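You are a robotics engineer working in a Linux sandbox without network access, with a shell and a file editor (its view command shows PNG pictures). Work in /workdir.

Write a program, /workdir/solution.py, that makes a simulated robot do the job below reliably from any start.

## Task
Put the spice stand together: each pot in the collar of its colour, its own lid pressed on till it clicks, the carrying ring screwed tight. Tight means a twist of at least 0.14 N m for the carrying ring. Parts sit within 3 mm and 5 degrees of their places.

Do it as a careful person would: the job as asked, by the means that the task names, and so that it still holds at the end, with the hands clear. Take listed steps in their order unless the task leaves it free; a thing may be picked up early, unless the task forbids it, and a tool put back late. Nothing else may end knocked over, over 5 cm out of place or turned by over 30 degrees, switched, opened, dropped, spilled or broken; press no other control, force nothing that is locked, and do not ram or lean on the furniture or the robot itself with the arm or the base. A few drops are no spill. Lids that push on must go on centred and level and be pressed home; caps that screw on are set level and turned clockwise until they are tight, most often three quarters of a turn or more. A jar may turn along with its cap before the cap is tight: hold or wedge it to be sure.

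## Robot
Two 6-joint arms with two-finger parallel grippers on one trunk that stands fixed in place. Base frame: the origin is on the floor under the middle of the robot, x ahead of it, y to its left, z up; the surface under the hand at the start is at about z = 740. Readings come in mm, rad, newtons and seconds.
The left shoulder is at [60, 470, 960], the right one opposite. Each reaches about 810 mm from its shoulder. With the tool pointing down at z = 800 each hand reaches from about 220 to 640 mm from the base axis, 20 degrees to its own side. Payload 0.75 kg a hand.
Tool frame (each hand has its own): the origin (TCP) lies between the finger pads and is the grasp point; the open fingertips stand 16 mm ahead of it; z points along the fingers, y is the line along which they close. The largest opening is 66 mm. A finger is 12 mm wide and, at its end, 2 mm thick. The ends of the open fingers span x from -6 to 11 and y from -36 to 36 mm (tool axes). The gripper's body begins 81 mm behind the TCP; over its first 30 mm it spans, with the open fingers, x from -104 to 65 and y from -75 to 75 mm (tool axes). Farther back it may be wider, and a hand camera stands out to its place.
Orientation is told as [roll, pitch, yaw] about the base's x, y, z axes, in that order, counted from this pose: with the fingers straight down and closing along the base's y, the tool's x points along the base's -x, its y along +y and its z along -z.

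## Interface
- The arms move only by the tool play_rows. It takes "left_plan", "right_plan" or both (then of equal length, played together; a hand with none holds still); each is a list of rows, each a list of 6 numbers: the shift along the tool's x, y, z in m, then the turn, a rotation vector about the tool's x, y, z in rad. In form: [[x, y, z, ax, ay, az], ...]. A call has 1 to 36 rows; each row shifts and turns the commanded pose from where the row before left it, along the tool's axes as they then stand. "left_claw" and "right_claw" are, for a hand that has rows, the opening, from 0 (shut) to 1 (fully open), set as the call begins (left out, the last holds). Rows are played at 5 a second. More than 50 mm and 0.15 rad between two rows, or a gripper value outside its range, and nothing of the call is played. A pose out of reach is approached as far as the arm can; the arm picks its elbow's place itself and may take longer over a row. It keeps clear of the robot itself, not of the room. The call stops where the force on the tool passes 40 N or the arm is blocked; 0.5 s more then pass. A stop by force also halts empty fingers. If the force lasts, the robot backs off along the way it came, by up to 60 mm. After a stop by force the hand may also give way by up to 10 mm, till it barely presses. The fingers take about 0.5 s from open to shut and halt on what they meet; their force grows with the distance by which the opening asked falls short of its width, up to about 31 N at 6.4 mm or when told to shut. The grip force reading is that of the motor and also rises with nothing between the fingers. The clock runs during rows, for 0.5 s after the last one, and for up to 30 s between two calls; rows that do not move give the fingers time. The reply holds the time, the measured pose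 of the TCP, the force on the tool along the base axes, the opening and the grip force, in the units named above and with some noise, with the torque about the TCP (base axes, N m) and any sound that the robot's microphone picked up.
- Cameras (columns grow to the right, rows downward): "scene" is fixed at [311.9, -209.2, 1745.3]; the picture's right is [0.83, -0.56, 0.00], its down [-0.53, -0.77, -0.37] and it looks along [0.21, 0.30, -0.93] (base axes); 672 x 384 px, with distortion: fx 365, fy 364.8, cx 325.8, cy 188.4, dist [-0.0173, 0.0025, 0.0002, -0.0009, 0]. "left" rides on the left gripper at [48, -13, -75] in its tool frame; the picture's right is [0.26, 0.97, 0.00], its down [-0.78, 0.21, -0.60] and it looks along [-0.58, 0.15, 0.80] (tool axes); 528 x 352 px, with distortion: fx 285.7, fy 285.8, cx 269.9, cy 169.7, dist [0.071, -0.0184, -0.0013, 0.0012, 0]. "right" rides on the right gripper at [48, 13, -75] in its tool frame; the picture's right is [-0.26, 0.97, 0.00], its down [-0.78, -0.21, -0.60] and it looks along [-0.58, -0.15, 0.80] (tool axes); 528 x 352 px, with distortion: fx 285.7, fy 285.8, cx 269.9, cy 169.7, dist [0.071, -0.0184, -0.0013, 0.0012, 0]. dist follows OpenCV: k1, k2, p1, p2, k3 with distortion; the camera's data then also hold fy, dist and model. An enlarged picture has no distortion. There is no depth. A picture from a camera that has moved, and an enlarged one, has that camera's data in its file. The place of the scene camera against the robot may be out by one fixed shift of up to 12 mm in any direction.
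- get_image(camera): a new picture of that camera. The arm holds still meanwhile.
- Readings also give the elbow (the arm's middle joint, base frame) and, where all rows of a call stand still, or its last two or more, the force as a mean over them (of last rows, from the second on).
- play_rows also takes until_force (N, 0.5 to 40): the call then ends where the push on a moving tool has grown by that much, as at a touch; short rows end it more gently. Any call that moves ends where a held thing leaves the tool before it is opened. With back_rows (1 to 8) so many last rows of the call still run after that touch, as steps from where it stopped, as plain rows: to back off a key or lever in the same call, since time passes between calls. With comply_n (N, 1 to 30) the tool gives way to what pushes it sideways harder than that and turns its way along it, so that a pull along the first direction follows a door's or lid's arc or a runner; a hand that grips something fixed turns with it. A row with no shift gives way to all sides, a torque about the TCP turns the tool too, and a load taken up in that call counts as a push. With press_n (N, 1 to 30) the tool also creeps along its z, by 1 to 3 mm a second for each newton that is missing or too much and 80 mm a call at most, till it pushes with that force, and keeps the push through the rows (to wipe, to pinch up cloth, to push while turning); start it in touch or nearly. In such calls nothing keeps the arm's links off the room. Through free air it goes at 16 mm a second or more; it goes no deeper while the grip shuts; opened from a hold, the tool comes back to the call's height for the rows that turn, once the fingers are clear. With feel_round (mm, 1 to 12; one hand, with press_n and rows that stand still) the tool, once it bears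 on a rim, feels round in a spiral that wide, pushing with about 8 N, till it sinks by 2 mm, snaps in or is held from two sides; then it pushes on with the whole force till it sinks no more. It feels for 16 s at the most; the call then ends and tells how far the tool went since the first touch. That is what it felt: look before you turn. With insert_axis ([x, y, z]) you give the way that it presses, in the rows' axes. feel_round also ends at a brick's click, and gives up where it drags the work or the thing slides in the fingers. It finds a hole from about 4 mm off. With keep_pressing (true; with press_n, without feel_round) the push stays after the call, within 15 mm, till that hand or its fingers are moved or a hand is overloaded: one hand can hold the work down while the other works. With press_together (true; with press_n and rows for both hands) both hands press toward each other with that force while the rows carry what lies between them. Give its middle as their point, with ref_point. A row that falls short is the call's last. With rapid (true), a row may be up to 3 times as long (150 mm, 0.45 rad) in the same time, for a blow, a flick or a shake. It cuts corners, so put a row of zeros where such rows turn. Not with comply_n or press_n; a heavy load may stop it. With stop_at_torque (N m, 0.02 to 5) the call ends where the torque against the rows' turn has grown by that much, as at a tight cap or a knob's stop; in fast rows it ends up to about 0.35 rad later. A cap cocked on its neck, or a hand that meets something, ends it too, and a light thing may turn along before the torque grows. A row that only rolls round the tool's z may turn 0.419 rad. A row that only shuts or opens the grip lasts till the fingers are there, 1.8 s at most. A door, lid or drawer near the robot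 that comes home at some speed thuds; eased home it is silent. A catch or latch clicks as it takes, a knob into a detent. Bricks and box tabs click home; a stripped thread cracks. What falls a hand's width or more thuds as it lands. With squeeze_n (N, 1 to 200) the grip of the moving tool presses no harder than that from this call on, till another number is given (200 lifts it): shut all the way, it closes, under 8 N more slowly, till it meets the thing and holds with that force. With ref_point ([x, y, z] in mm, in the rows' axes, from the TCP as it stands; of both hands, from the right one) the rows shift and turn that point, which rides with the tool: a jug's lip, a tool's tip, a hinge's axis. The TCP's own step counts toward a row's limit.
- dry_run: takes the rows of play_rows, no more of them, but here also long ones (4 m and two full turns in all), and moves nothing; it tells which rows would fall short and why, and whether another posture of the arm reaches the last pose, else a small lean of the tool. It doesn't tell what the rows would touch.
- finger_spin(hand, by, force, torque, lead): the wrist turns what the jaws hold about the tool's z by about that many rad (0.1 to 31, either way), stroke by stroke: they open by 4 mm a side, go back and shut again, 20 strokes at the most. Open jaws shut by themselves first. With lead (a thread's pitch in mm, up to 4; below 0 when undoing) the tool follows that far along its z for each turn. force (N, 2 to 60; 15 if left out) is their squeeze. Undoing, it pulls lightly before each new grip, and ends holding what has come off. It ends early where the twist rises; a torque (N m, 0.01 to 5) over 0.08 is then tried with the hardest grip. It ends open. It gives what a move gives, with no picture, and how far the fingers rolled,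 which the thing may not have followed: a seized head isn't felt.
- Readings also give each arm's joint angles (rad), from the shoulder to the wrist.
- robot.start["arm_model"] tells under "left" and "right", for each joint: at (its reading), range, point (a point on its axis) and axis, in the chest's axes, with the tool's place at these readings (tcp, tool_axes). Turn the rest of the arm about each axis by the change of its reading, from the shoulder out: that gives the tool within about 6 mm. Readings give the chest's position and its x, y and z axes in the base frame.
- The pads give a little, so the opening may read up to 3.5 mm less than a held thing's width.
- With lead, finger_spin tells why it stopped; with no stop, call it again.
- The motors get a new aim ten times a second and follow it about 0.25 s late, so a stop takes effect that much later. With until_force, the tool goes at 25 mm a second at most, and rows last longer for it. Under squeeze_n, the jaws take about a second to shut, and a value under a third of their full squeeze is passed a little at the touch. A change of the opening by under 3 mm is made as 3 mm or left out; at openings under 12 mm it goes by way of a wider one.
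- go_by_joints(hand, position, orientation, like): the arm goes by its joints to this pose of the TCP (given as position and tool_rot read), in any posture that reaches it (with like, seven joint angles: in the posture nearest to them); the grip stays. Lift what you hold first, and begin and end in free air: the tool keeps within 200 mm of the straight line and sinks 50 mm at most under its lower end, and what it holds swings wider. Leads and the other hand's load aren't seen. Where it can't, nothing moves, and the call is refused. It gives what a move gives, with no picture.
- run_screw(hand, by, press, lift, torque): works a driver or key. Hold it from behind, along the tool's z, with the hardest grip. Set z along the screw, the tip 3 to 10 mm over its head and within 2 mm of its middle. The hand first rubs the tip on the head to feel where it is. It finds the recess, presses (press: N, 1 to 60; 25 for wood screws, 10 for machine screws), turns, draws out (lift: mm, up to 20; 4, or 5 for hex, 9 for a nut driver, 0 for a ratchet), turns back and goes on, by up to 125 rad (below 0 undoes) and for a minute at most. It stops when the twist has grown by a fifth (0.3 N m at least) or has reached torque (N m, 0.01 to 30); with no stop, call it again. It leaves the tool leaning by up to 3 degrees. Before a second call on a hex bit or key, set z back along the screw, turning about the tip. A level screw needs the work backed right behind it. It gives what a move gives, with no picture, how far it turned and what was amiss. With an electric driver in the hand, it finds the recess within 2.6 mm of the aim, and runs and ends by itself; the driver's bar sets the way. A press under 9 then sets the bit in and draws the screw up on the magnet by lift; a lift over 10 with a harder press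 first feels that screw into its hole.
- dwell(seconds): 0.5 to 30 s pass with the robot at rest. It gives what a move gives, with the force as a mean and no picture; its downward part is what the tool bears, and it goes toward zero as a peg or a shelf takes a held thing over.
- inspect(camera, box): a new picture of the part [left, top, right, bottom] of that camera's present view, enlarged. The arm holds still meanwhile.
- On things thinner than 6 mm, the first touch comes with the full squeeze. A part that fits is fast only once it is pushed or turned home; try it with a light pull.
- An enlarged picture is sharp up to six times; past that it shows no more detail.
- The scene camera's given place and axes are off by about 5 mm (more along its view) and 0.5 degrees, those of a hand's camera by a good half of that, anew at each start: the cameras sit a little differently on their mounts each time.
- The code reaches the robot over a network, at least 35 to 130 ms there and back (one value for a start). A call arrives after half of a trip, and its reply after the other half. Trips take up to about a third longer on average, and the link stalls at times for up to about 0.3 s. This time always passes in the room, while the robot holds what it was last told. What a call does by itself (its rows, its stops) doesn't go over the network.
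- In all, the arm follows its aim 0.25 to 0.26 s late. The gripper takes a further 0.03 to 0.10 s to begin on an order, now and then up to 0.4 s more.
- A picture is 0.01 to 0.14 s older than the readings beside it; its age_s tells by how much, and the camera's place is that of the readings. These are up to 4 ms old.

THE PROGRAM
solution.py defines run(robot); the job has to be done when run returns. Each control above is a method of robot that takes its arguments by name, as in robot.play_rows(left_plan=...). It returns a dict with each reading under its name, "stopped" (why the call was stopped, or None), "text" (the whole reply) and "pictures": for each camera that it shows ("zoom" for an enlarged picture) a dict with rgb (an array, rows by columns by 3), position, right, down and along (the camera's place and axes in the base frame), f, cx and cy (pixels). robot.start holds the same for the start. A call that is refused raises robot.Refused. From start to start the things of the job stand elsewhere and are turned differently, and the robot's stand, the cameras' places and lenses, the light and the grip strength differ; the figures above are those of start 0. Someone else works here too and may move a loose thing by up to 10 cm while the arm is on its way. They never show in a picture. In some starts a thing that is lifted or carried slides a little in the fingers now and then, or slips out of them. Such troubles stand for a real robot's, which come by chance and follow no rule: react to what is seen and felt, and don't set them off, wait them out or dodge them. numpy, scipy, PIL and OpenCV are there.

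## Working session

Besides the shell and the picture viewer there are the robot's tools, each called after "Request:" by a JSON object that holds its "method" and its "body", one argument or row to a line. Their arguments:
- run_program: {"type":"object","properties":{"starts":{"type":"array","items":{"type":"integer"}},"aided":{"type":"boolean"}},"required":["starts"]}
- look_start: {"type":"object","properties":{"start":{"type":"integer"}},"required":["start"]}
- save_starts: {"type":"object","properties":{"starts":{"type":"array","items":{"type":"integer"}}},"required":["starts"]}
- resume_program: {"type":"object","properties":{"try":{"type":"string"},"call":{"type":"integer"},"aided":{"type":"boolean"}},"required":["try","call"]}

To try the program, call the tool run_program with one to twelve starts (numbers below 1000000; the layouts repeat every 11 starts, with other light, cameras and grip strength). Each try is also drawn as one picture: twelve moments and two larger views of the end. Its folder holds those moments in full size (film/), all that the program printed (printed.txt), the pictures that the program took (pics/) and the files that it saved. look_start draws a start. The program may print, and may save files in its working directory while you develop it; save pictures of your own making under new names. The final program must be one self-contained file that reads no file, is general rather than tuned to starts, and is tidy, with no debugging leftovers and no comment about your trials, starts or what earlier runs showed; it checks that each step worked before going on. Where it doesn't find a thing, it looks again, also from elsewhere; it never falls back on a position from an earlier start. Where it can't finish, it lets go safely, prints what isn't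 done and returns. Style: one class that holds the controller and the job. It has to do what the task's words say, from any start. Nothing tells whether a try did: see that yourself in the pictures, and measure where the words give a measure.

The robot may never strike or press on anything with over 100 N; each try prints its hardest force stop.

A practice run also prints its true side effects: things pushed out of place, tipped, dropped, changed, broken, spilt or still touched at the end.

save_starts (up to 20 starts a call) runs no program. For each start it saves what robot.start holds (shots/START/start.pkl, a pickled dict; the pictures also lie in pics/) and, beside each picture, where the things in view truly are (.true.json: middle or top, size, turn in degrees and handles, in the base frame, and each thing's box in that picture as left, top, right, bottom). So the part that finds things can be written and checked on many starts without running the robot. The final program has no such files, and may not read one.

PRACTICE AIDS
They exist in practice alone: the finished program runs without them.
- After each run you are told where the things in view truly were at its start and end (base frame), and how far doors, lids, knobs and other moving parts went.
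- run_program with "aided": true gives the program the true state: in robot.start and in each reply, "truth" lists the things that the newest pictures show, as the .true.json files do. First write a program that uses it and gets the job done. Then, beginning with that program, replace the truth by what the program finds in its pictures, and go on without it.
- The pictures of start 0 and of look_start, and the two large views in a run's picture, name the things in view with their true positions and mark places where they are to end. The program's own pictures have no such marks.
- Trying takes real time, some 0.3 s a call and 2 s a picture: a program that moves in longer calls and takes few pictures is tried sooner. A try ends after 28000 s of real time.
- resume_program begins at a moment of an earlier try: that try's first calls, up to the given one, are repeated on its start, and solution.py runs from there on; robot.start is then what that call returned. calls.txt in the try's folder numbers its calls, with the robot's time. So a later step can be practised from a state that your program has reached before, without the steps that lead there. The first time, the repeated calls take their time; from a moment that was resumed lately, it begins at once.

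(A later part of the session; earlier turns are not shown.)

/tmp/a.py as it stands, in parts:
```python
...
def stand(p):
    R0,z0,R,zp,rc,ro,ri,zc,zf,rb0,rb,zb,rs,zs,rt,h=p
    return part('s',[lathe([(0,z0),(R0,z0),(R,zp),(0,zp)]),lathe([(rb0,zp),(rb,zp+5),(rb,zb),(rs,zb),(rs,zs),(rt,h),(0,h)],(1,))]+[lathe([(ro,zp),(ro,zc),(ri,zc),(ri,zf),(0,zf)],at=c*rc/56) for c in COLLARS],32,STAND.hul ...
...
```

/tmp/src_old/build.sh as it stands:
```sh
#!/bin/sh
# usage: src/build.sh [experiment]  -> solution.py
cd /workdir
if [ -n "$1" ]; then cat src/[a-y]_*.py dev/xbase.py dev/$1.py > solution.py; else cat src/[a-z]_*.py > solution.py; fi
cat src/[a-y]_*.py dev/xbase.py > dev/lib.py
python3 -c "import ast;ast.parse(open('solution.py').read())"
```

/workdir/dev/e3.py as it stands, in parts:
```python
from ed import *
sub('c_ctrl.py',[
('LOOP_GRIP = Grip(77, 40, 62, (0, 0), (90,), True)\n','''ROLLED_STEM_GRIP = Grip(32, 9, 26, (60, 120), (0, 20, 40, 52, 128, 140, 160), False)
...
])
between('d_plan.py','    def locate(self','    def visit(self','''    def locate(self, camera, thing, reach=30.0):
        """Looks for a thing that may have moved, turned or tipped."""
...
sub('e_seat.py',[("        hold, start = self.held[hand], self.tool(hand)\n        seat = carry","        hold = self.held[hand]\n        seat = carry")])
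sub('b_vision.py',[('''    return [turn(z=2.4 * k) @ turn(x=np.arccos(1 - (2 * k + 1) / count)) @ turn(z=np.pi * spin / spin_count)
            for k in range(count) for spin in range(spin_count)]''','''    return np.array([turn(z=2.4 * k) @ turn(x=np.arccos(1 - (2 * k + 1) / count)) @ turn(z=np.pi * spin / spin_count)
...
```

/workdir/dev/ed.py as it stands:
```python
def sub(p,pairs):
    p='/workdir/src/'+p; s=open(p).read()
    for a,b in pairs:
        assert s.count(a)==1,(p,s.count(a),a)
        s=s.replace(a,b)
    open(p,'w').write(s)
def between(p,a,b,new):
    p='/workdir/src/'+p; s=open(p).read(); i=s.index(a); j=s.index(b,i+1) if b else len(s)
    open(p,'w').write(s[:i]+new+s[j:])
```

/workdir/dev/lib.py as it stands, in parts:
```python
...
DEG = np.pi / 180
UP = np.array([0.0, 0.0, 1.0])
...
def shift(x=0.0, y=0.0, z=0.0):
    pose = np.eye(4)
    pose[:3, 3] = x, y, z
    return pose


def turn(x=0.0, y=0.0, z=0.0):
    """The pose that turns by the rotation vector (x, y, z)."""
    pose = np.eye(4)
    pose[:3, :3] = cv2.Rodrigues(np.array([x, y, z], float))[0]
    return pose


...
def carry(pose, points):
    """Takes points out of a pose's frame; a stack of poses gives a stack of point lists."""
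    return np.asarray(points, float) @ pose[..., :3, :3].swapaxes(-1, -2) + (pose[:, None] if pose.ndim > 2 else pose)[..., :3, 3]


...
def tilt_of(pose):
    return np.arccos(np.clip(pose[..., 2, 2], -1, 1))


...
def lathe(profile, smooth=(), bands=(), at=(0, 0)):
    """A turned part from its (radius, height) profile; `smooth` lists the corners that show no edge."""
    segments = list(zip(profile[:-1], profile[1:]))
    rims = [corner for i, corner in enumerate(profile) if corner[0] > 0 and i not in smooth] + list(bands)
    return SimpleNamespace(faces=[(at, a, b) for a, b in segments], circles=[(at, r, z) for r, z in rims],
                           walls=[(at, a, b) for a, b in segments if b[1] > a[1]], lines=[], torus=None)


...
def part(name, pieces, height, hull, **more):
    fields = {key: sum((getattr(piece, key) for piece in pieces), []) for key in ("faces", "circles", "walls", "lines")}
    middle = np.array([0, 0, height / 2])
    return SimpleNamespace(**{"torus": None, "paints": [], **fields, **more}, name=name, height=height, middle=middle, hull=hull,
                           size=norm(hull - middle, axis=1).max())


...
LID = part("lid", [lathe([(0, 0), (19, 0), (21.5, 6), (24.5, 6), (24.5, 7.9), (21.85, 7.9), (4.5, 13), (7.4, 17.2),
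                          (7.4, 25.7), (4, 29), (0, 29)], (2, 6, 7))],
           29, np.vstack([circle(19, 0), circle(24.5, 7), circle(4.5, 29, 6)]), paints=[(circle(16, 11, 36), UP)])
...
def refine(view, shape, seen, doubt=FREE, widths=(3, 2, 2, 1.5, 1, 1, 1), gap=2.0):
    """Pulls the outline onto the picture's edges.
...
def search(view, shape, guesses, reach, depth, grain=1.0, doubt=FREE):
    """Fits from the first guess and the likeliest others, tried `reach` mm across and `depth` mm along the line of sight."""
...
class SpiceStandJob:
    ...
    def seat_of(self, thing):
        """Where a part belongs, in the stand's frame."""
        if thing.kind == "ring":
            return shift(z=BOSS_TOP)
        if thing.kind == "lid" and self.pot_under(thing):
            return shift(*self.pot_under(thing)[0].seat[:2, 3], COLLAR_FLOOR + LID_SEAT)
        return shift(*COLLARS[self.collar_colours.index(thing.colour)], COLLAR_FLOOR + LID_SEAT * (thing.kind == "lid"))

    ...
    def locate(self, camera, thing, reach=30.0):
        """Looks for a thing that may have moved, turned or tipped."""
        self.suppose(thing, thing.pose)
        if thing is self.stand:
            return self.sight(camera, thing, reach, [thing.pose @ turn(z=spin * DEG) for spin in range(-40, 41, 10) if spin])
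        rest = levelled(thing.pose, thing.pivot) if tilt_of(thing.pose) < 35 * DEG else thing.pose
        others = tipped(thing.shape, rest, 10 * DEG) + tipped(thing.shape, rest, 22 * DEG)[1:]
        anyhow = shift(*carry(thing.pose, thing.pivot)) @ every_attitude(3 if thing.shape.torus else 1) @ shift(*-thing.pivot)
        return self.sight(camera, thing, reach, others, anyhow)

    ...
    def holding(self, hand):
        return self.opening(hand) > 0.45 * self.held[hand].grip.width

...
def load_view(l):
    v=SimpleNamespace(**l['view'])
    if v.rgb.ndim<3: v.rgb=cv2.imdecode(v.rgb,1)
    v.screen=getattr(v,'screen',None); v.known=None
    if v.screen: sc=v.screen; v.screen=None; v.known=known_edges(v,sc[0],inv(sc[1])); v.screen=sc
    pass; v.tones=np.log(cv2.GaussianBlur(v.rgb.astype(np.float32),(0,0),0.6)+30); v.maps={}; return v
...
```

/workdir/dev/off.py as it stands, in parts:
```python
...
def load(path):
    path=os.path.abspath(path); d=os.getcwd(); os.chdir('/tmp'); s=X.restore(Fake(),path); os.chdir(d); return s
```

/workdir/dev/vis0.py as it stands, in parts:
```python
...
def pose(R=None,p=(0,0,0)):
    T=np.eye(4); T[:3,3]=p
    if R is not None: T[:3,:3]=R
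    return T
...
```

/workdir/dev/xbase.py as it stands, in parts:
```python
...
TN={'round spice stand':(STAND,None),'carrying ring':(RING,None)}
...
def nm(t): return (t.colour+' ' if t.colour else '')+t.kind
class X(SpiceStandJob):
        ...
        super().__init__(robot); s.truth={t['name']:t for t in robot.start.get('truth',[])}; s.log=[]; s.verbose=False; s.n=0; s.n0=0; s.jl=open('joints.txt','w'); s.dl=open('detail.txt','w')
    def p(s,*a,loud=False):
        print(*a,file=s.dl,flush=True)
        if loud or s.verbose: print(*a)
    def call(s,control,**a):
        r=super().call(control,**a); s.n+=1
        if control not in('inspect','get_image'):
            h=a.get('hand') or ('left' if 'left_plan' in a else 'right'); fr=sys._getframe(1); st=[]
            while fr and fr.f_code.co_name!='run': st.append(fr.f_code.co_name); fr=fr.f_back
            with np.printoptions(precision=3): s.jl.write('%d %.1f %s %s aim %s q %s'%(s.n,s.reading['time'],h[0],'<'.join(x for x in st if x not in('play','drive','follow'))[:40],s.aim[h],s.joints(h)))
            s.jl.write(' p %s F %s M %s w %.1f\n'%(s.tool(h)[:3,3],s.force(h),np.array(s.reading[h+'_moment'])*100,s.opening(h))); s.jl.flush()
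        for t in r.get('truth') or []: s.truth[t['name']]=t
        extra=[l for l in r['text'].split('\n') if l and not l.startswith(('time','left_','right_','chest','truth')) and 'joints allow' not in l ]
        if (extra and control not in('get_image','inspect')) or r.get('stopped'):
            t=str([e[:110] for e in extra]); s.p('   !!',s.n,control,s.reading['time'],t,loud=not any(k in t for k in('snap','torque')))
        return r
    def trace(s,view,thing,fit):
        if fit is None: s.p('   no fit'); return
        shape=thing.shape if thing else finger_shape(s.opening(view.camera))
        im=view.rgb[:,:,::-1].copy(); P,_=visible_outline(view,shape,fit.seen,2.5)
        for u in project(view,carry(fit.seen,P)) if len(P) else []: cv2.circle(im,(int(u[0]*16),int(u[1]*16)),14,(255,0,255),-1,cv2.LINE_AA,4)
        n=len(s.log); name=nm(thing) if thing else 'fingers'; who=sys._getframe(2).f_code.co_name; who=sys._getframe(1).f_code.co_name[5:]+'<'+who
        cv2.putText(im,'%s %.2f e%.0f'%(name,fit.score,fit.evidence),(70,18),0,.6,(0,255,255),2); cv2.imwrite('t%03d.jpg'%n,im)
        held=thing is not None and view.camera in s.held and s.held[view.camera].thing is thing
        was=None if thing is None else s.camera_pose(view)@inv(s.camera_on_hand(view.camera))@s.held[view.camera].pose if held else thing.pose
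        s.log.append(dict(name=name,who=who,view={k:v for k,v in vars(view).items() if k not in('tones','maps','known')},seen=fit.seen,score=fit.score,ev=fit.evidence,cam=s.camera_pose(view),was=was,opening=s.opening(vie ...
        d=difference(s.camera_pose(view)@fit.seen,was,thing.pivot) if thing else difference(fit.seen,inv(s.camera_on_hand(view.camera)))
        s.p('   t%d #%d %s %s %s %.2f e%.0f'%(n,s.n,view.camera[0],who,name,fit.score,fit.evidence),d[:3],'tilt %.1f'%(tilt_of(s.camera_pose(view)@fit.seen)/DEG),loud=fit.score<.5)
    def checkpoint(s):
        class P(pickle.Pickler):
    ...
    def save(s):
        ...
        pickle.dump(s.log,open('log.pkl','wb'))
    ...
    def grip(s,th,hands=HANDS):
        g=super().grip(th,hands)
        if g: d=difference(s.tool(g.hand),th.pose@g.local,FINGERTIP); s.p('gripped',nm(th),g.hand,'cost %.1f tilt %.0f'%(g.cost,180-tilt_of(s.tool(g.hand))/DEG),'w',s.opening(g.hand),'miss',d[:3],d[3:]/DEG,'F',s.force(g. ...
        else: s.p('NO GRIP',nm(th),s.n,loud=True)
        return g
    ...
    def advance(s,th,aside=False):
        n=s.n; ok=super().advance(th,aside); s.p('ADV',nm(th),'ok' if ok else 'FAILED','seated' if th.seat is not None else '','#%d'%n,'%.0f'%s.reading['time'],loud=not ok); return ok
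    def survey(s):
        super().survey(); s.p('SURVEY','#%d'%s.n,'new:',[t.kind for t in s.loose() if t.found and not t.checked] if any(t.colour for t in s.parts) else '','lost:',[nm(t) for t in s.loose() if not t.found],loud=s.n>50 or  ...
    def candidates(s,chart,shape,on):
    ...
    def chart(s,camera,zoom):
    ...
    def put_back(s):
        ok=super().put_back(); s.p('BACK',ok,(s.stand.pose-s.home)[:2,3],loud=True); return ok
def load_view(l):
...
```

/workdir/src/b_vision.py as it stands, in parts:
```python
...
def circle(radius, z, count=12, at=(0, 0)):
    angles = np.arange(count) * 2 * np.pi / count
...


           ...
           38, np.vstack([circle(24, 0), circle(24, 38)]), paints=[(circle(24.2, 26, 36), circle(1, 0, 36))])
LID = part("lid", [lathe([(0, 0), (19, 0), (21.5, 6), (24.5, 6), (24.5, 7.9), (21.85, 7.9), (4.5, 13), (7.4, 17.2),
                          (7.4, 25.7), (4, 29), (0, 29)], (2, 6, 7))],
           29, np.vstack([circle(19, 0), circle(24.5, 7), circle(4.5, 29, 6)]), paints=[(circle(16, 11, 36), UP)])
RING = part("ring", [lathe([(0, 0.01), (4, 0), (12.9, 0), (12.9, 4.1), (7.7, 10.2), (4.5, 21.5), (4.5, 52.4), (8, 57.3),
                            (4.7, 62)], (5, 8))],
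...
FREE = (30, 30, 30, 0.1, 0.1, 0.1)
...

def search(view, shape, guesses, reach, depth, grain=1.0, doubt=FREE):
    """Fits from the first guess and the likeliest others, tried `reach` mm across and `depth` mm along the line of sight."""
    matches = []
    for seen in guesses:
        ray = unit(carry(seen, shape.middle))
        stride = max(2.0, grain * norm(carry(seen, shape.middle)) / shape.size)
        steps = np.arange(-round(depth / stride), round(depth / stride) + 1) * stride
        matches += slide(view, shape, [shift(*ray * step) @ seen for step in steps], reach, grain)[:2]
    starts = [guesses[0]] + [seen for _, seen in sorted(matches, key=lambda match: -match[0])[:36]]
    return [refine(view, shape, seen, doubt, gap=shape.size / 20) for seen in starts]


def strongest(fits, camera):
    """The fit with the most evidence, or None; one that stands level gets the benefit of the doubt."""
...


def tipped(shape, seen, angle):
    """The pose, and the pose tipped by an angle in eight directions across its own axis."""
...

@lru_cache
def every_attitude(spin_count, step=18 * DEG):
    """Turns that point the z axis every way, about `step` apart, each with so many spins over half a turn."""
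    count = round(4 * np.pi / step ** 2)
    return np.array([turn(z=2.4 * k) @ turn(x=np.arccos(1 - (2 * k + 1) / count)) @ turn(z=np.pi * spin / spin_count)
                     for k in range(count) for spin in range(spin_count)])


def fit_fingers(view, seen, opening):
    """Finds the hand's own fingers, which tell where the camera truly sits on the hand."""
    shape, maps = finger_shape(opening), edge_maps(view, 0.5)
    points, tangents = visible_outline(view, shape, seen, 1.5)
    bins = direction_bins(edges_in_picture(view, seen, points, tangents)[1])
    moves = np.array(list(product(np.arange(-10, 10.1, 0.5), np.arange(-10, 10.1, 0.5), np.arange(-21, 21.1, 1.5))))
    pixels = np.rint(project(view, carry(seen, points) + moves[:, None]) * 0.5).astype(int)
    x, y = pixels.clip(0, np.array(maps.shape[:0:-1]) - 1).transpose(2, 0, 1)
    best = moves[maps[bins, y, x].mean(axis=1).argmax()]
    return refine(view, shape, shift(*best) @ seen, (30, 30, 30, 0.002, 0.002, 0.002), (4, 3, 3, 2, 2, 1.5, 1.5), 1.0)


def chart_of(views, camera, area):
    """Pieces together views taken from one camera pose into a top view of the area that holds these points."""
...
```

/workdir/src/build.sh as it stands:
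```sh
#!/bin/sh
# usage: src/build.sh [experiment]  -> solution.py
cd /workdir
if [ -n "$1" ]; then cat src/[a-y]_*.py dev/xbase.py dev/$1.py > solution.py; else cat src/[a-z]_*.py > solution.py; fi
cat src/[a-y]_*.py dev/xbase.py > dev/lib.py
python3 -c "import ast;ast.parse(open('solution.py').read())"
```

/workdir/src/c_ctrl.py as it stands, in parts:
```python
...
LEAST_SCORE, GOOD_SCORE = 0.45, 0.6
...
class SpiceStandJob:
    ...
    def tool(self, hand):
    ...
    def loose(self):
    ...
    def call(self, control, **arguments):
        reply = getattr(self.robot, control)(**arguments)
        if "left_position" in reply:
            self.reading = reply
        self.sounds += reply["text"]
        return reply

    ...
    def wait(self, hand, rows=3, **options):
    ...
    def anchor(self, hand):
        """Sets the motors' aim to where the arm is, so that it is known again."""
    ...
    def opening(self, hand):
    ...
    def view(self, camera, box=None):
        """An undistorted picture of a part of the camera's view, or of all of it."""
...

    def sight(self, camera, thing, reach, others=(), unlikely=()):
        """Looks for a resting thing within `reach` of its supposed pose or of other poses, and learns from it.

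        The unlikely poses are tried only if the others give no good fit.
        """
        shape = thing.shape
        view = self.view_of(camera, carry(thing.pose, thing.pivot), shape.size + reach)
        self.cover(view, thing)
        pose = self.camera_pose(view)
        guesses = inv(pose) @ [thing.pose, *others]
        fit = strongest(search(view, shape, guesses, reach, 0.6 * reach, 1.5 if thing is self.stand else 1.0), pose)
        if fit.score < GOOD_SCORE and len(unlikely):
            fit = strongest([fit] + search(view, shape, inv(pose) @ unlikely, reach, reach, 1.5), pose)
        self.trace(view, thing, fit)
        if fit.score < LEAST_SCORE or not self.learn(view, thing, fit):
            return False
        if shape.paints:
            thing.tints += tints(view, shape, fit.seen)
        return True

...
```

View /tmp/m.png

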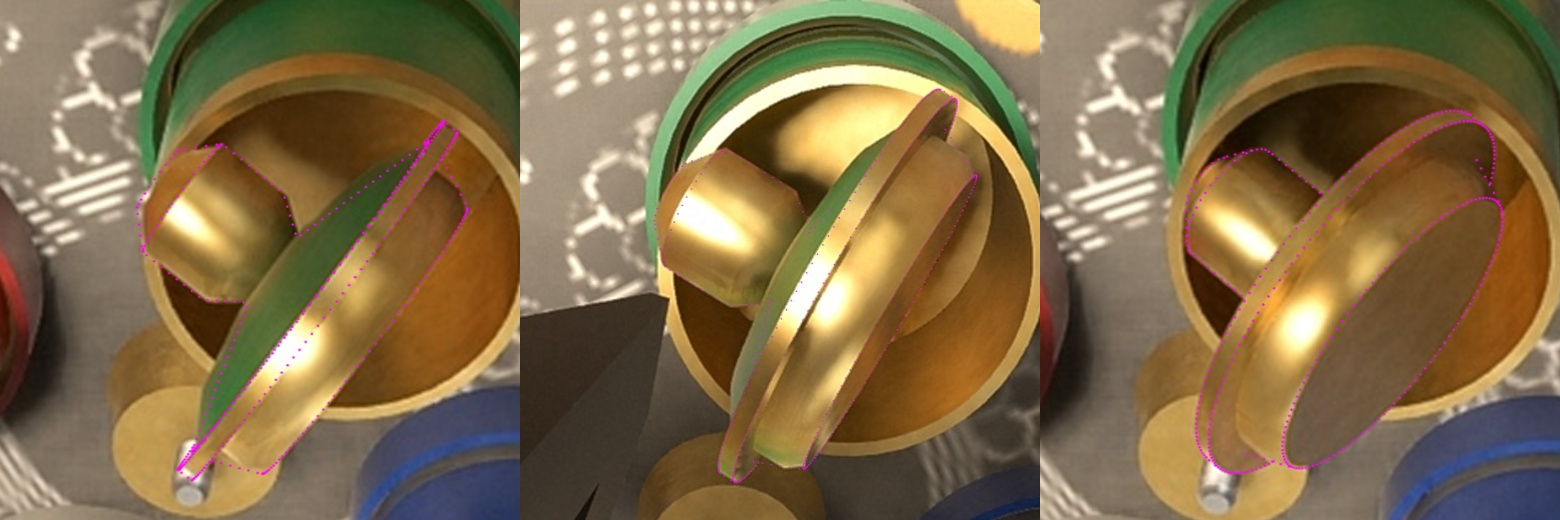

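```bash
cd /workdir/dev; cat > t6.py <<'E'
from lib import *
log=pickle.load(open('../runs/035_start3/log.pkl','rb')); V=[]
for i in (105,106,107,118):
    l=log[i]; v=load_view(l); sh=LID; t=l['truth']['green pot lid']
    G=[inv(l['cam'])@shift(*t['centre'])@turn(z=a*DEG)@turn(x=t['tilt']*DEG)@shift(*-sh.middle) for a in range(0,360,4)]
    V.append((v,max(search(v,sh,G,4,0,1.0),key=lambda f:f.evidence).seen))
for st in (1,5,7):
    log=pickle.load(open('../runs/035_start%d/log.pkl'%st,'rb'))
    L=[l for l in log if 'lid' in l['name'] and 'grip' in l['who'] and l['score']>.75]
    L.sort(key=lambda l:inv(l['seen'])[2,3]/norm(l['seen'][:3,3]))
    V+=[(load_view(l),l['seen']) for l in L[:2]]
def mk(p):
    return part('lid',[lathe([(0,0),(p[0],0),(p[1],p[2]),(p[1],p[3]),(24.5,p[3]),(24.5,7.9),(21.85,7.9),(17,p[4]),(10,p[5]),(p[6],p[7]),(7.4,p[8]),(7.4,p[9]),(p[10],29),(0,29)],(2,3,7,8,9,10))],29,LID.hull)
def ev(sh): return np.array([refine(v,sh,s,widths=(1.5,1,1),gap=1.).evidence for v,s in V])
p=np.array([19,21.5,3,6,10.8,13,4.5,13.6,17.2,25.7,4.]); print(ev(LID),ev(mk(p))); best=ev(mk(p)).sum()
for step in (.8,.4,.2,.2):
    for k in range(len(p)):
        for d in (step,-step):
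            q=p.copy(); q[k]+=d; e=ev(mk(q)).sum()
            if e>best: best,p=e,q; break
    print(p,best)
print(ev(mk(p)))
E
python3 t6.py
```

```text
[ 63.7  71.   89.6  78.5 205.8 152.8 192.7 209.  157.9 209.3] [ 79.5  79.3  93.6  76.  205.8 152.8 192.7 209.  157.9 209.3]
[18.2 20.7  3.8  6.  10.8 13.   5.3 13.6 17.2 25.7  4. ] 1474.867432756593
[18.6 20.3  3.8  6.  10.8 12.6  4.9 13.6 16.8 26.1  4. ] 1491.8292836746025
[18.6 20.1  3.8  5.8 11.  12.8  4.9 13.8 17.  25.9  4. ] 1525.1163855522402
[18.4 20.1  3.8  5.8 11.  12.8  4.9 13.8 16.8 25.9  4. ] 1529.3923866071432
[ 90.5  93.1 116.3  91.1 207.3 154.4 193.3 214.9 156.9 211.5]
```

```bash
cd /workdir/dev; cat > e4.py <<'E'
from ed import *
between('b_vision.py','LID = part("lid"','RING = part(','''LID = part("lid", [lathe([(0, 0), (18.4, 0), (20.1, 3.8), (20.1, 5.8), (24.5, 5.8), (24.5, 7.9), (21.85, 7.9), (17, 11),
                          (10, 12.8), (4.9, 13.8), (7.4, 16.8), (7.4, 25.9), (4, 29), (0, 29)], (2, 3, 7, 8, 9, 10))],
           29, np.vstack([circle(18.4, 0), circle(24.5, 7), circle(4.5, 29, 6)]), paints=[(circle(16, 11.5, 36), UP)])
''')
between('b_vision.py','@lru_cache\ndef every_attitude','def fit_fingers(','''@lru_cache
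def every_attitude(step, spin_count):
    """Turns that point the z axis every way, about `step` degrees apart, each with so many spins over half a turn."""
    count = round(4 * np.pi / (step * DEG) ** 2)
    return np.array([turn(z=2.4 * k) @ turn(x=np.arccos(1 - (2 * k + 1) / count)) @ turn(z=np.pi * spin / spin_count)
                     for k in range(count) for spin in range(spin_count)])


def hunt(view, shape, middle, reach):
    """Fits of a shape that lies any way round within `reach` of a point, from coarse to fine."""
    screen, view.screen = view.screen, None
    turns = every_attitude(12, 4) if shape.torus else every_attitude(10, 1)
    fits = search(view, shape, shift(*middle) @ turns @ shift(*-shape.middle), reach, reach, 1.5)
    view.screen = screen
    for count in (6, 2):
        leaders = sorted(fits, key=lambda fit: -fit.evidence)[:count]
        fits = sum((search(view, shape, tipped(shape, fit.seen, 5 * DEG), 6, 18, keep=4) for fit in leaders), [])
    return fits


''')
sub('b_vision.py',[("def search(view, shape, guesses, reach, depth, grain=1.0, doubt=FREE):","def search(view, shape, guesses, reach, depth, grain=1.0, doubt=FREE, keep=36):"),("[:36]]","[:keep]]")])
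sub('c_ctrl.py',[("others=(), unlikely=()):","others=(), thorough=False):"),
("The unlikely poses are tried only if the others give no good fit.","A thorough look tries every attitude if those give no good fit."),
('''        if fit.score < GOOD_SCORE and len(unlikely):
            fit = strongest([fit] + search(view, shape, inv(pose) @ unlikely, reach, reach, 1.5), pose)
''','''        if thorough and fit.score < GOOD_SCORE:
            fit = strongest([fit] + hunt(view, shape, carry(guesses[0], shape.middle), reach), pose)
''')])
sub('d_plan.py',[('''        anyhow = shift(*carry(thing.pose, thing.pivot)) @ every_attitude(3 if thing.shape.torus else 1) @ shift(*-thing.pivot)
        return self.sight(camera, thing, reach, others, anyhow)''','''        return self.sight(camera, thing, reach, others, thorough=True)''')])
E
python3 e4.py; cd ..; src/build.sh x9; cd dev; cat > t5.py <<'E'
from lib import *
log=pickle.load(open('../runs/035_start3/log.pkl','rb')); ims=[]
for i in (105,106,107,118):
    l=log[i]; v=load_view(l); t0=time.time(); sh=LID
    F=sorted(hunt(v,sh,carry(inv(l['cam'])@l['was'],sh.middle),30),key=lambda f:-f.evidence)
    print(i,round(time.time()-t0,1),[(round(f.score,2),round(f.evidence),round(tilt_of(l['cam']@f.seen)/DEG)) for f in F[:3]],carry(l['cam']@F[0].seen,sh.middle),{k:l['truth']['green pot lid'][k] for k in('centre','tilt')})
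E
python3 t5.py | sed 's/np.float..//g'
```

```text
105 2.7 [((0.4), 18, 80), ((0.36), 11, 61), ((0.34), 7, 64)] [483.9 175.  774.9] {'centre': [451.0, 142.0, 805.0], 'tilt': 106}
106 2.6 [((0.74), 92, 107), ((0.74), 92, 107), ((0.57), 29, 107)] [452.  144.8 805.3] {'centre': [451.0, 142.0, 805.0], 'tilt': 106}
107 2.6 [((0.77), 118, 107), ((0.77), 117, 107), ((0.77), 117, 107)] [452.8 144.2 804.1] {'centre': [451.0, 142.0, 805.0], 'tilt': 106}
118 2.7 [((0.35), 15, 93), ((0.36), 12, 96), ((0.31), 8, 90)] [475.9 181.8 780.7] {'centre': [453.0, 143.0, 802.0], 'tilt': 123}
```

```bash
cd /workdir; cat > dev/x11.py <<'E'

class Y(X):
    """drops things on purpose, to test the recovery"""
    def play(s,hand,rows,opening=None,**o):
        if not hasattr(s,'rng'): s.rng=np.random.default_rng(int(abs(s.robot.start['left_position'][0]*10+s.robot.start['right_position'][1]*777))+SEED); s.dropped={}
        fr=sys._getframe(1); st=[]
        while fr: st.append(fr.f_code.co_name); fr=fr.f_back
        if hand in s.held and s.holding(hand) and opening is None and len(rows)>3 and not o and 'unload' not in st:
            th=s.held[hand].thing; P=s.tool(hand)@s.held[hand].pose
            w=PROB[th.kind]*(1 if 'enter' in st and 'travel' in st else .3 if 'enter' in st and 'settle' not in st and P[2,3]>s.stand.pose[2,3]+s.seat_of(th)[2,3]+25 else .12 if 'lift' in st or 'travel' in st else 0)
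            if s.dropped.get(id(th),0)<1 and s.rng.random()<w:
                s.dropped[id(th)]=1; n=len(rows); k=int(s.rng.integers(max(n-7,0),n-2)) if 'travel' in st else int(s.rng.integers(0,n-2))
                rows=np.array(rows); a=s.rng.normal(size=2)*.004
                if k: super().play(hand,rows[:k])
                super().play(hand,[rows[k]+np.r_[a,0,0,0,0],rows[k+1]-np.r_[a,0,0,0,0]],opening=s.opening(hand)+14)
                s.wait(hand,2); s.wait(hand,4,opening=0); s.anchor(hand); s.call('get_image',camera='scene')
                t=next((t for k2,t in s.truth.items() if k2 in TN and TN[k2][0] is th.shape and TN[k2][1]==th.colour),None)
                s.p('DROP',nm(th),'#%d'%s.n,'rel',np.array(t['centre'])-s.stand.pose[:3,3],'tilt',t['tilt'],loud=True)
                return False
        return super().play(hand,rows,opening,**o)
    def candidates(s,chart,shape,on):
        if s.n>50 and not hasattr(chart,'saved'):
            chart.saved=1; pickle.dump(dict(view={k:v for k,v in vars(chart).items() if k not in('tones','maps','known','rgb')}|{'rgb':cv2.imencode('.jpg',chart.rgb,[1,97])[1]},truth=dict(s.truth),stand=(s.stand.shape,s.stand.pose),sought=[nm(t) for t in s.loose() if not t.checked]),open('chart%03d.pkl'%s.n,'wb'))
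        return super().candidates(chart,shape,on)
    def put_back(s): return True
SEED=0; PROB=dict(pot=.35,lid=.4,ring=.7)
def run(robot):
    s=Y(robot)
    try: s.run()
    finally: s.save()
E
python3 - <<'E'
s=open('/workdir/dev/xbase.py').read()
s=s.replace("loud=fit.score<.5)","loud=False)").replace("else: s.p('NO GRIP',nm(th),s.n,loud=True)","else: s.p('NO GRIP',nm(th),s.n)")
s=s.replace("loud=s.n>50 or not all(t.found for t in s.parts))","loud=not all(t.found for t in s.parts))")
s=s.replace("s.p('BACK',ok,(s.stand.pose-s.home)[:2,3],loud=True)","s.p('BACK',ok,(s.stand.pose-s.home)[:2,3],loud=not ok)")
s=s.replace("""ok=super().advance(th,aside); s.p('ADV',nm(th),'ok' if ok else 'FAILED','seated' if th.seat is not None else '','#%d'%n,'%.0f'%s.reading['time'],loud=not ok); return ok""",
"""ok=super().advance(th,aside); s.p('ADV',nm(th),'ok' if ok else 'FAILED','seated' if th.seat is not None else '','#%d'%n,'%.0f'%s.reading['time'],loud=not ok and th.failures in(1,5)); return ok""")
open('/workdir/dev/xbase.py','w').write(s)
E
src/build.sh x11
```

```text
(no output)
```

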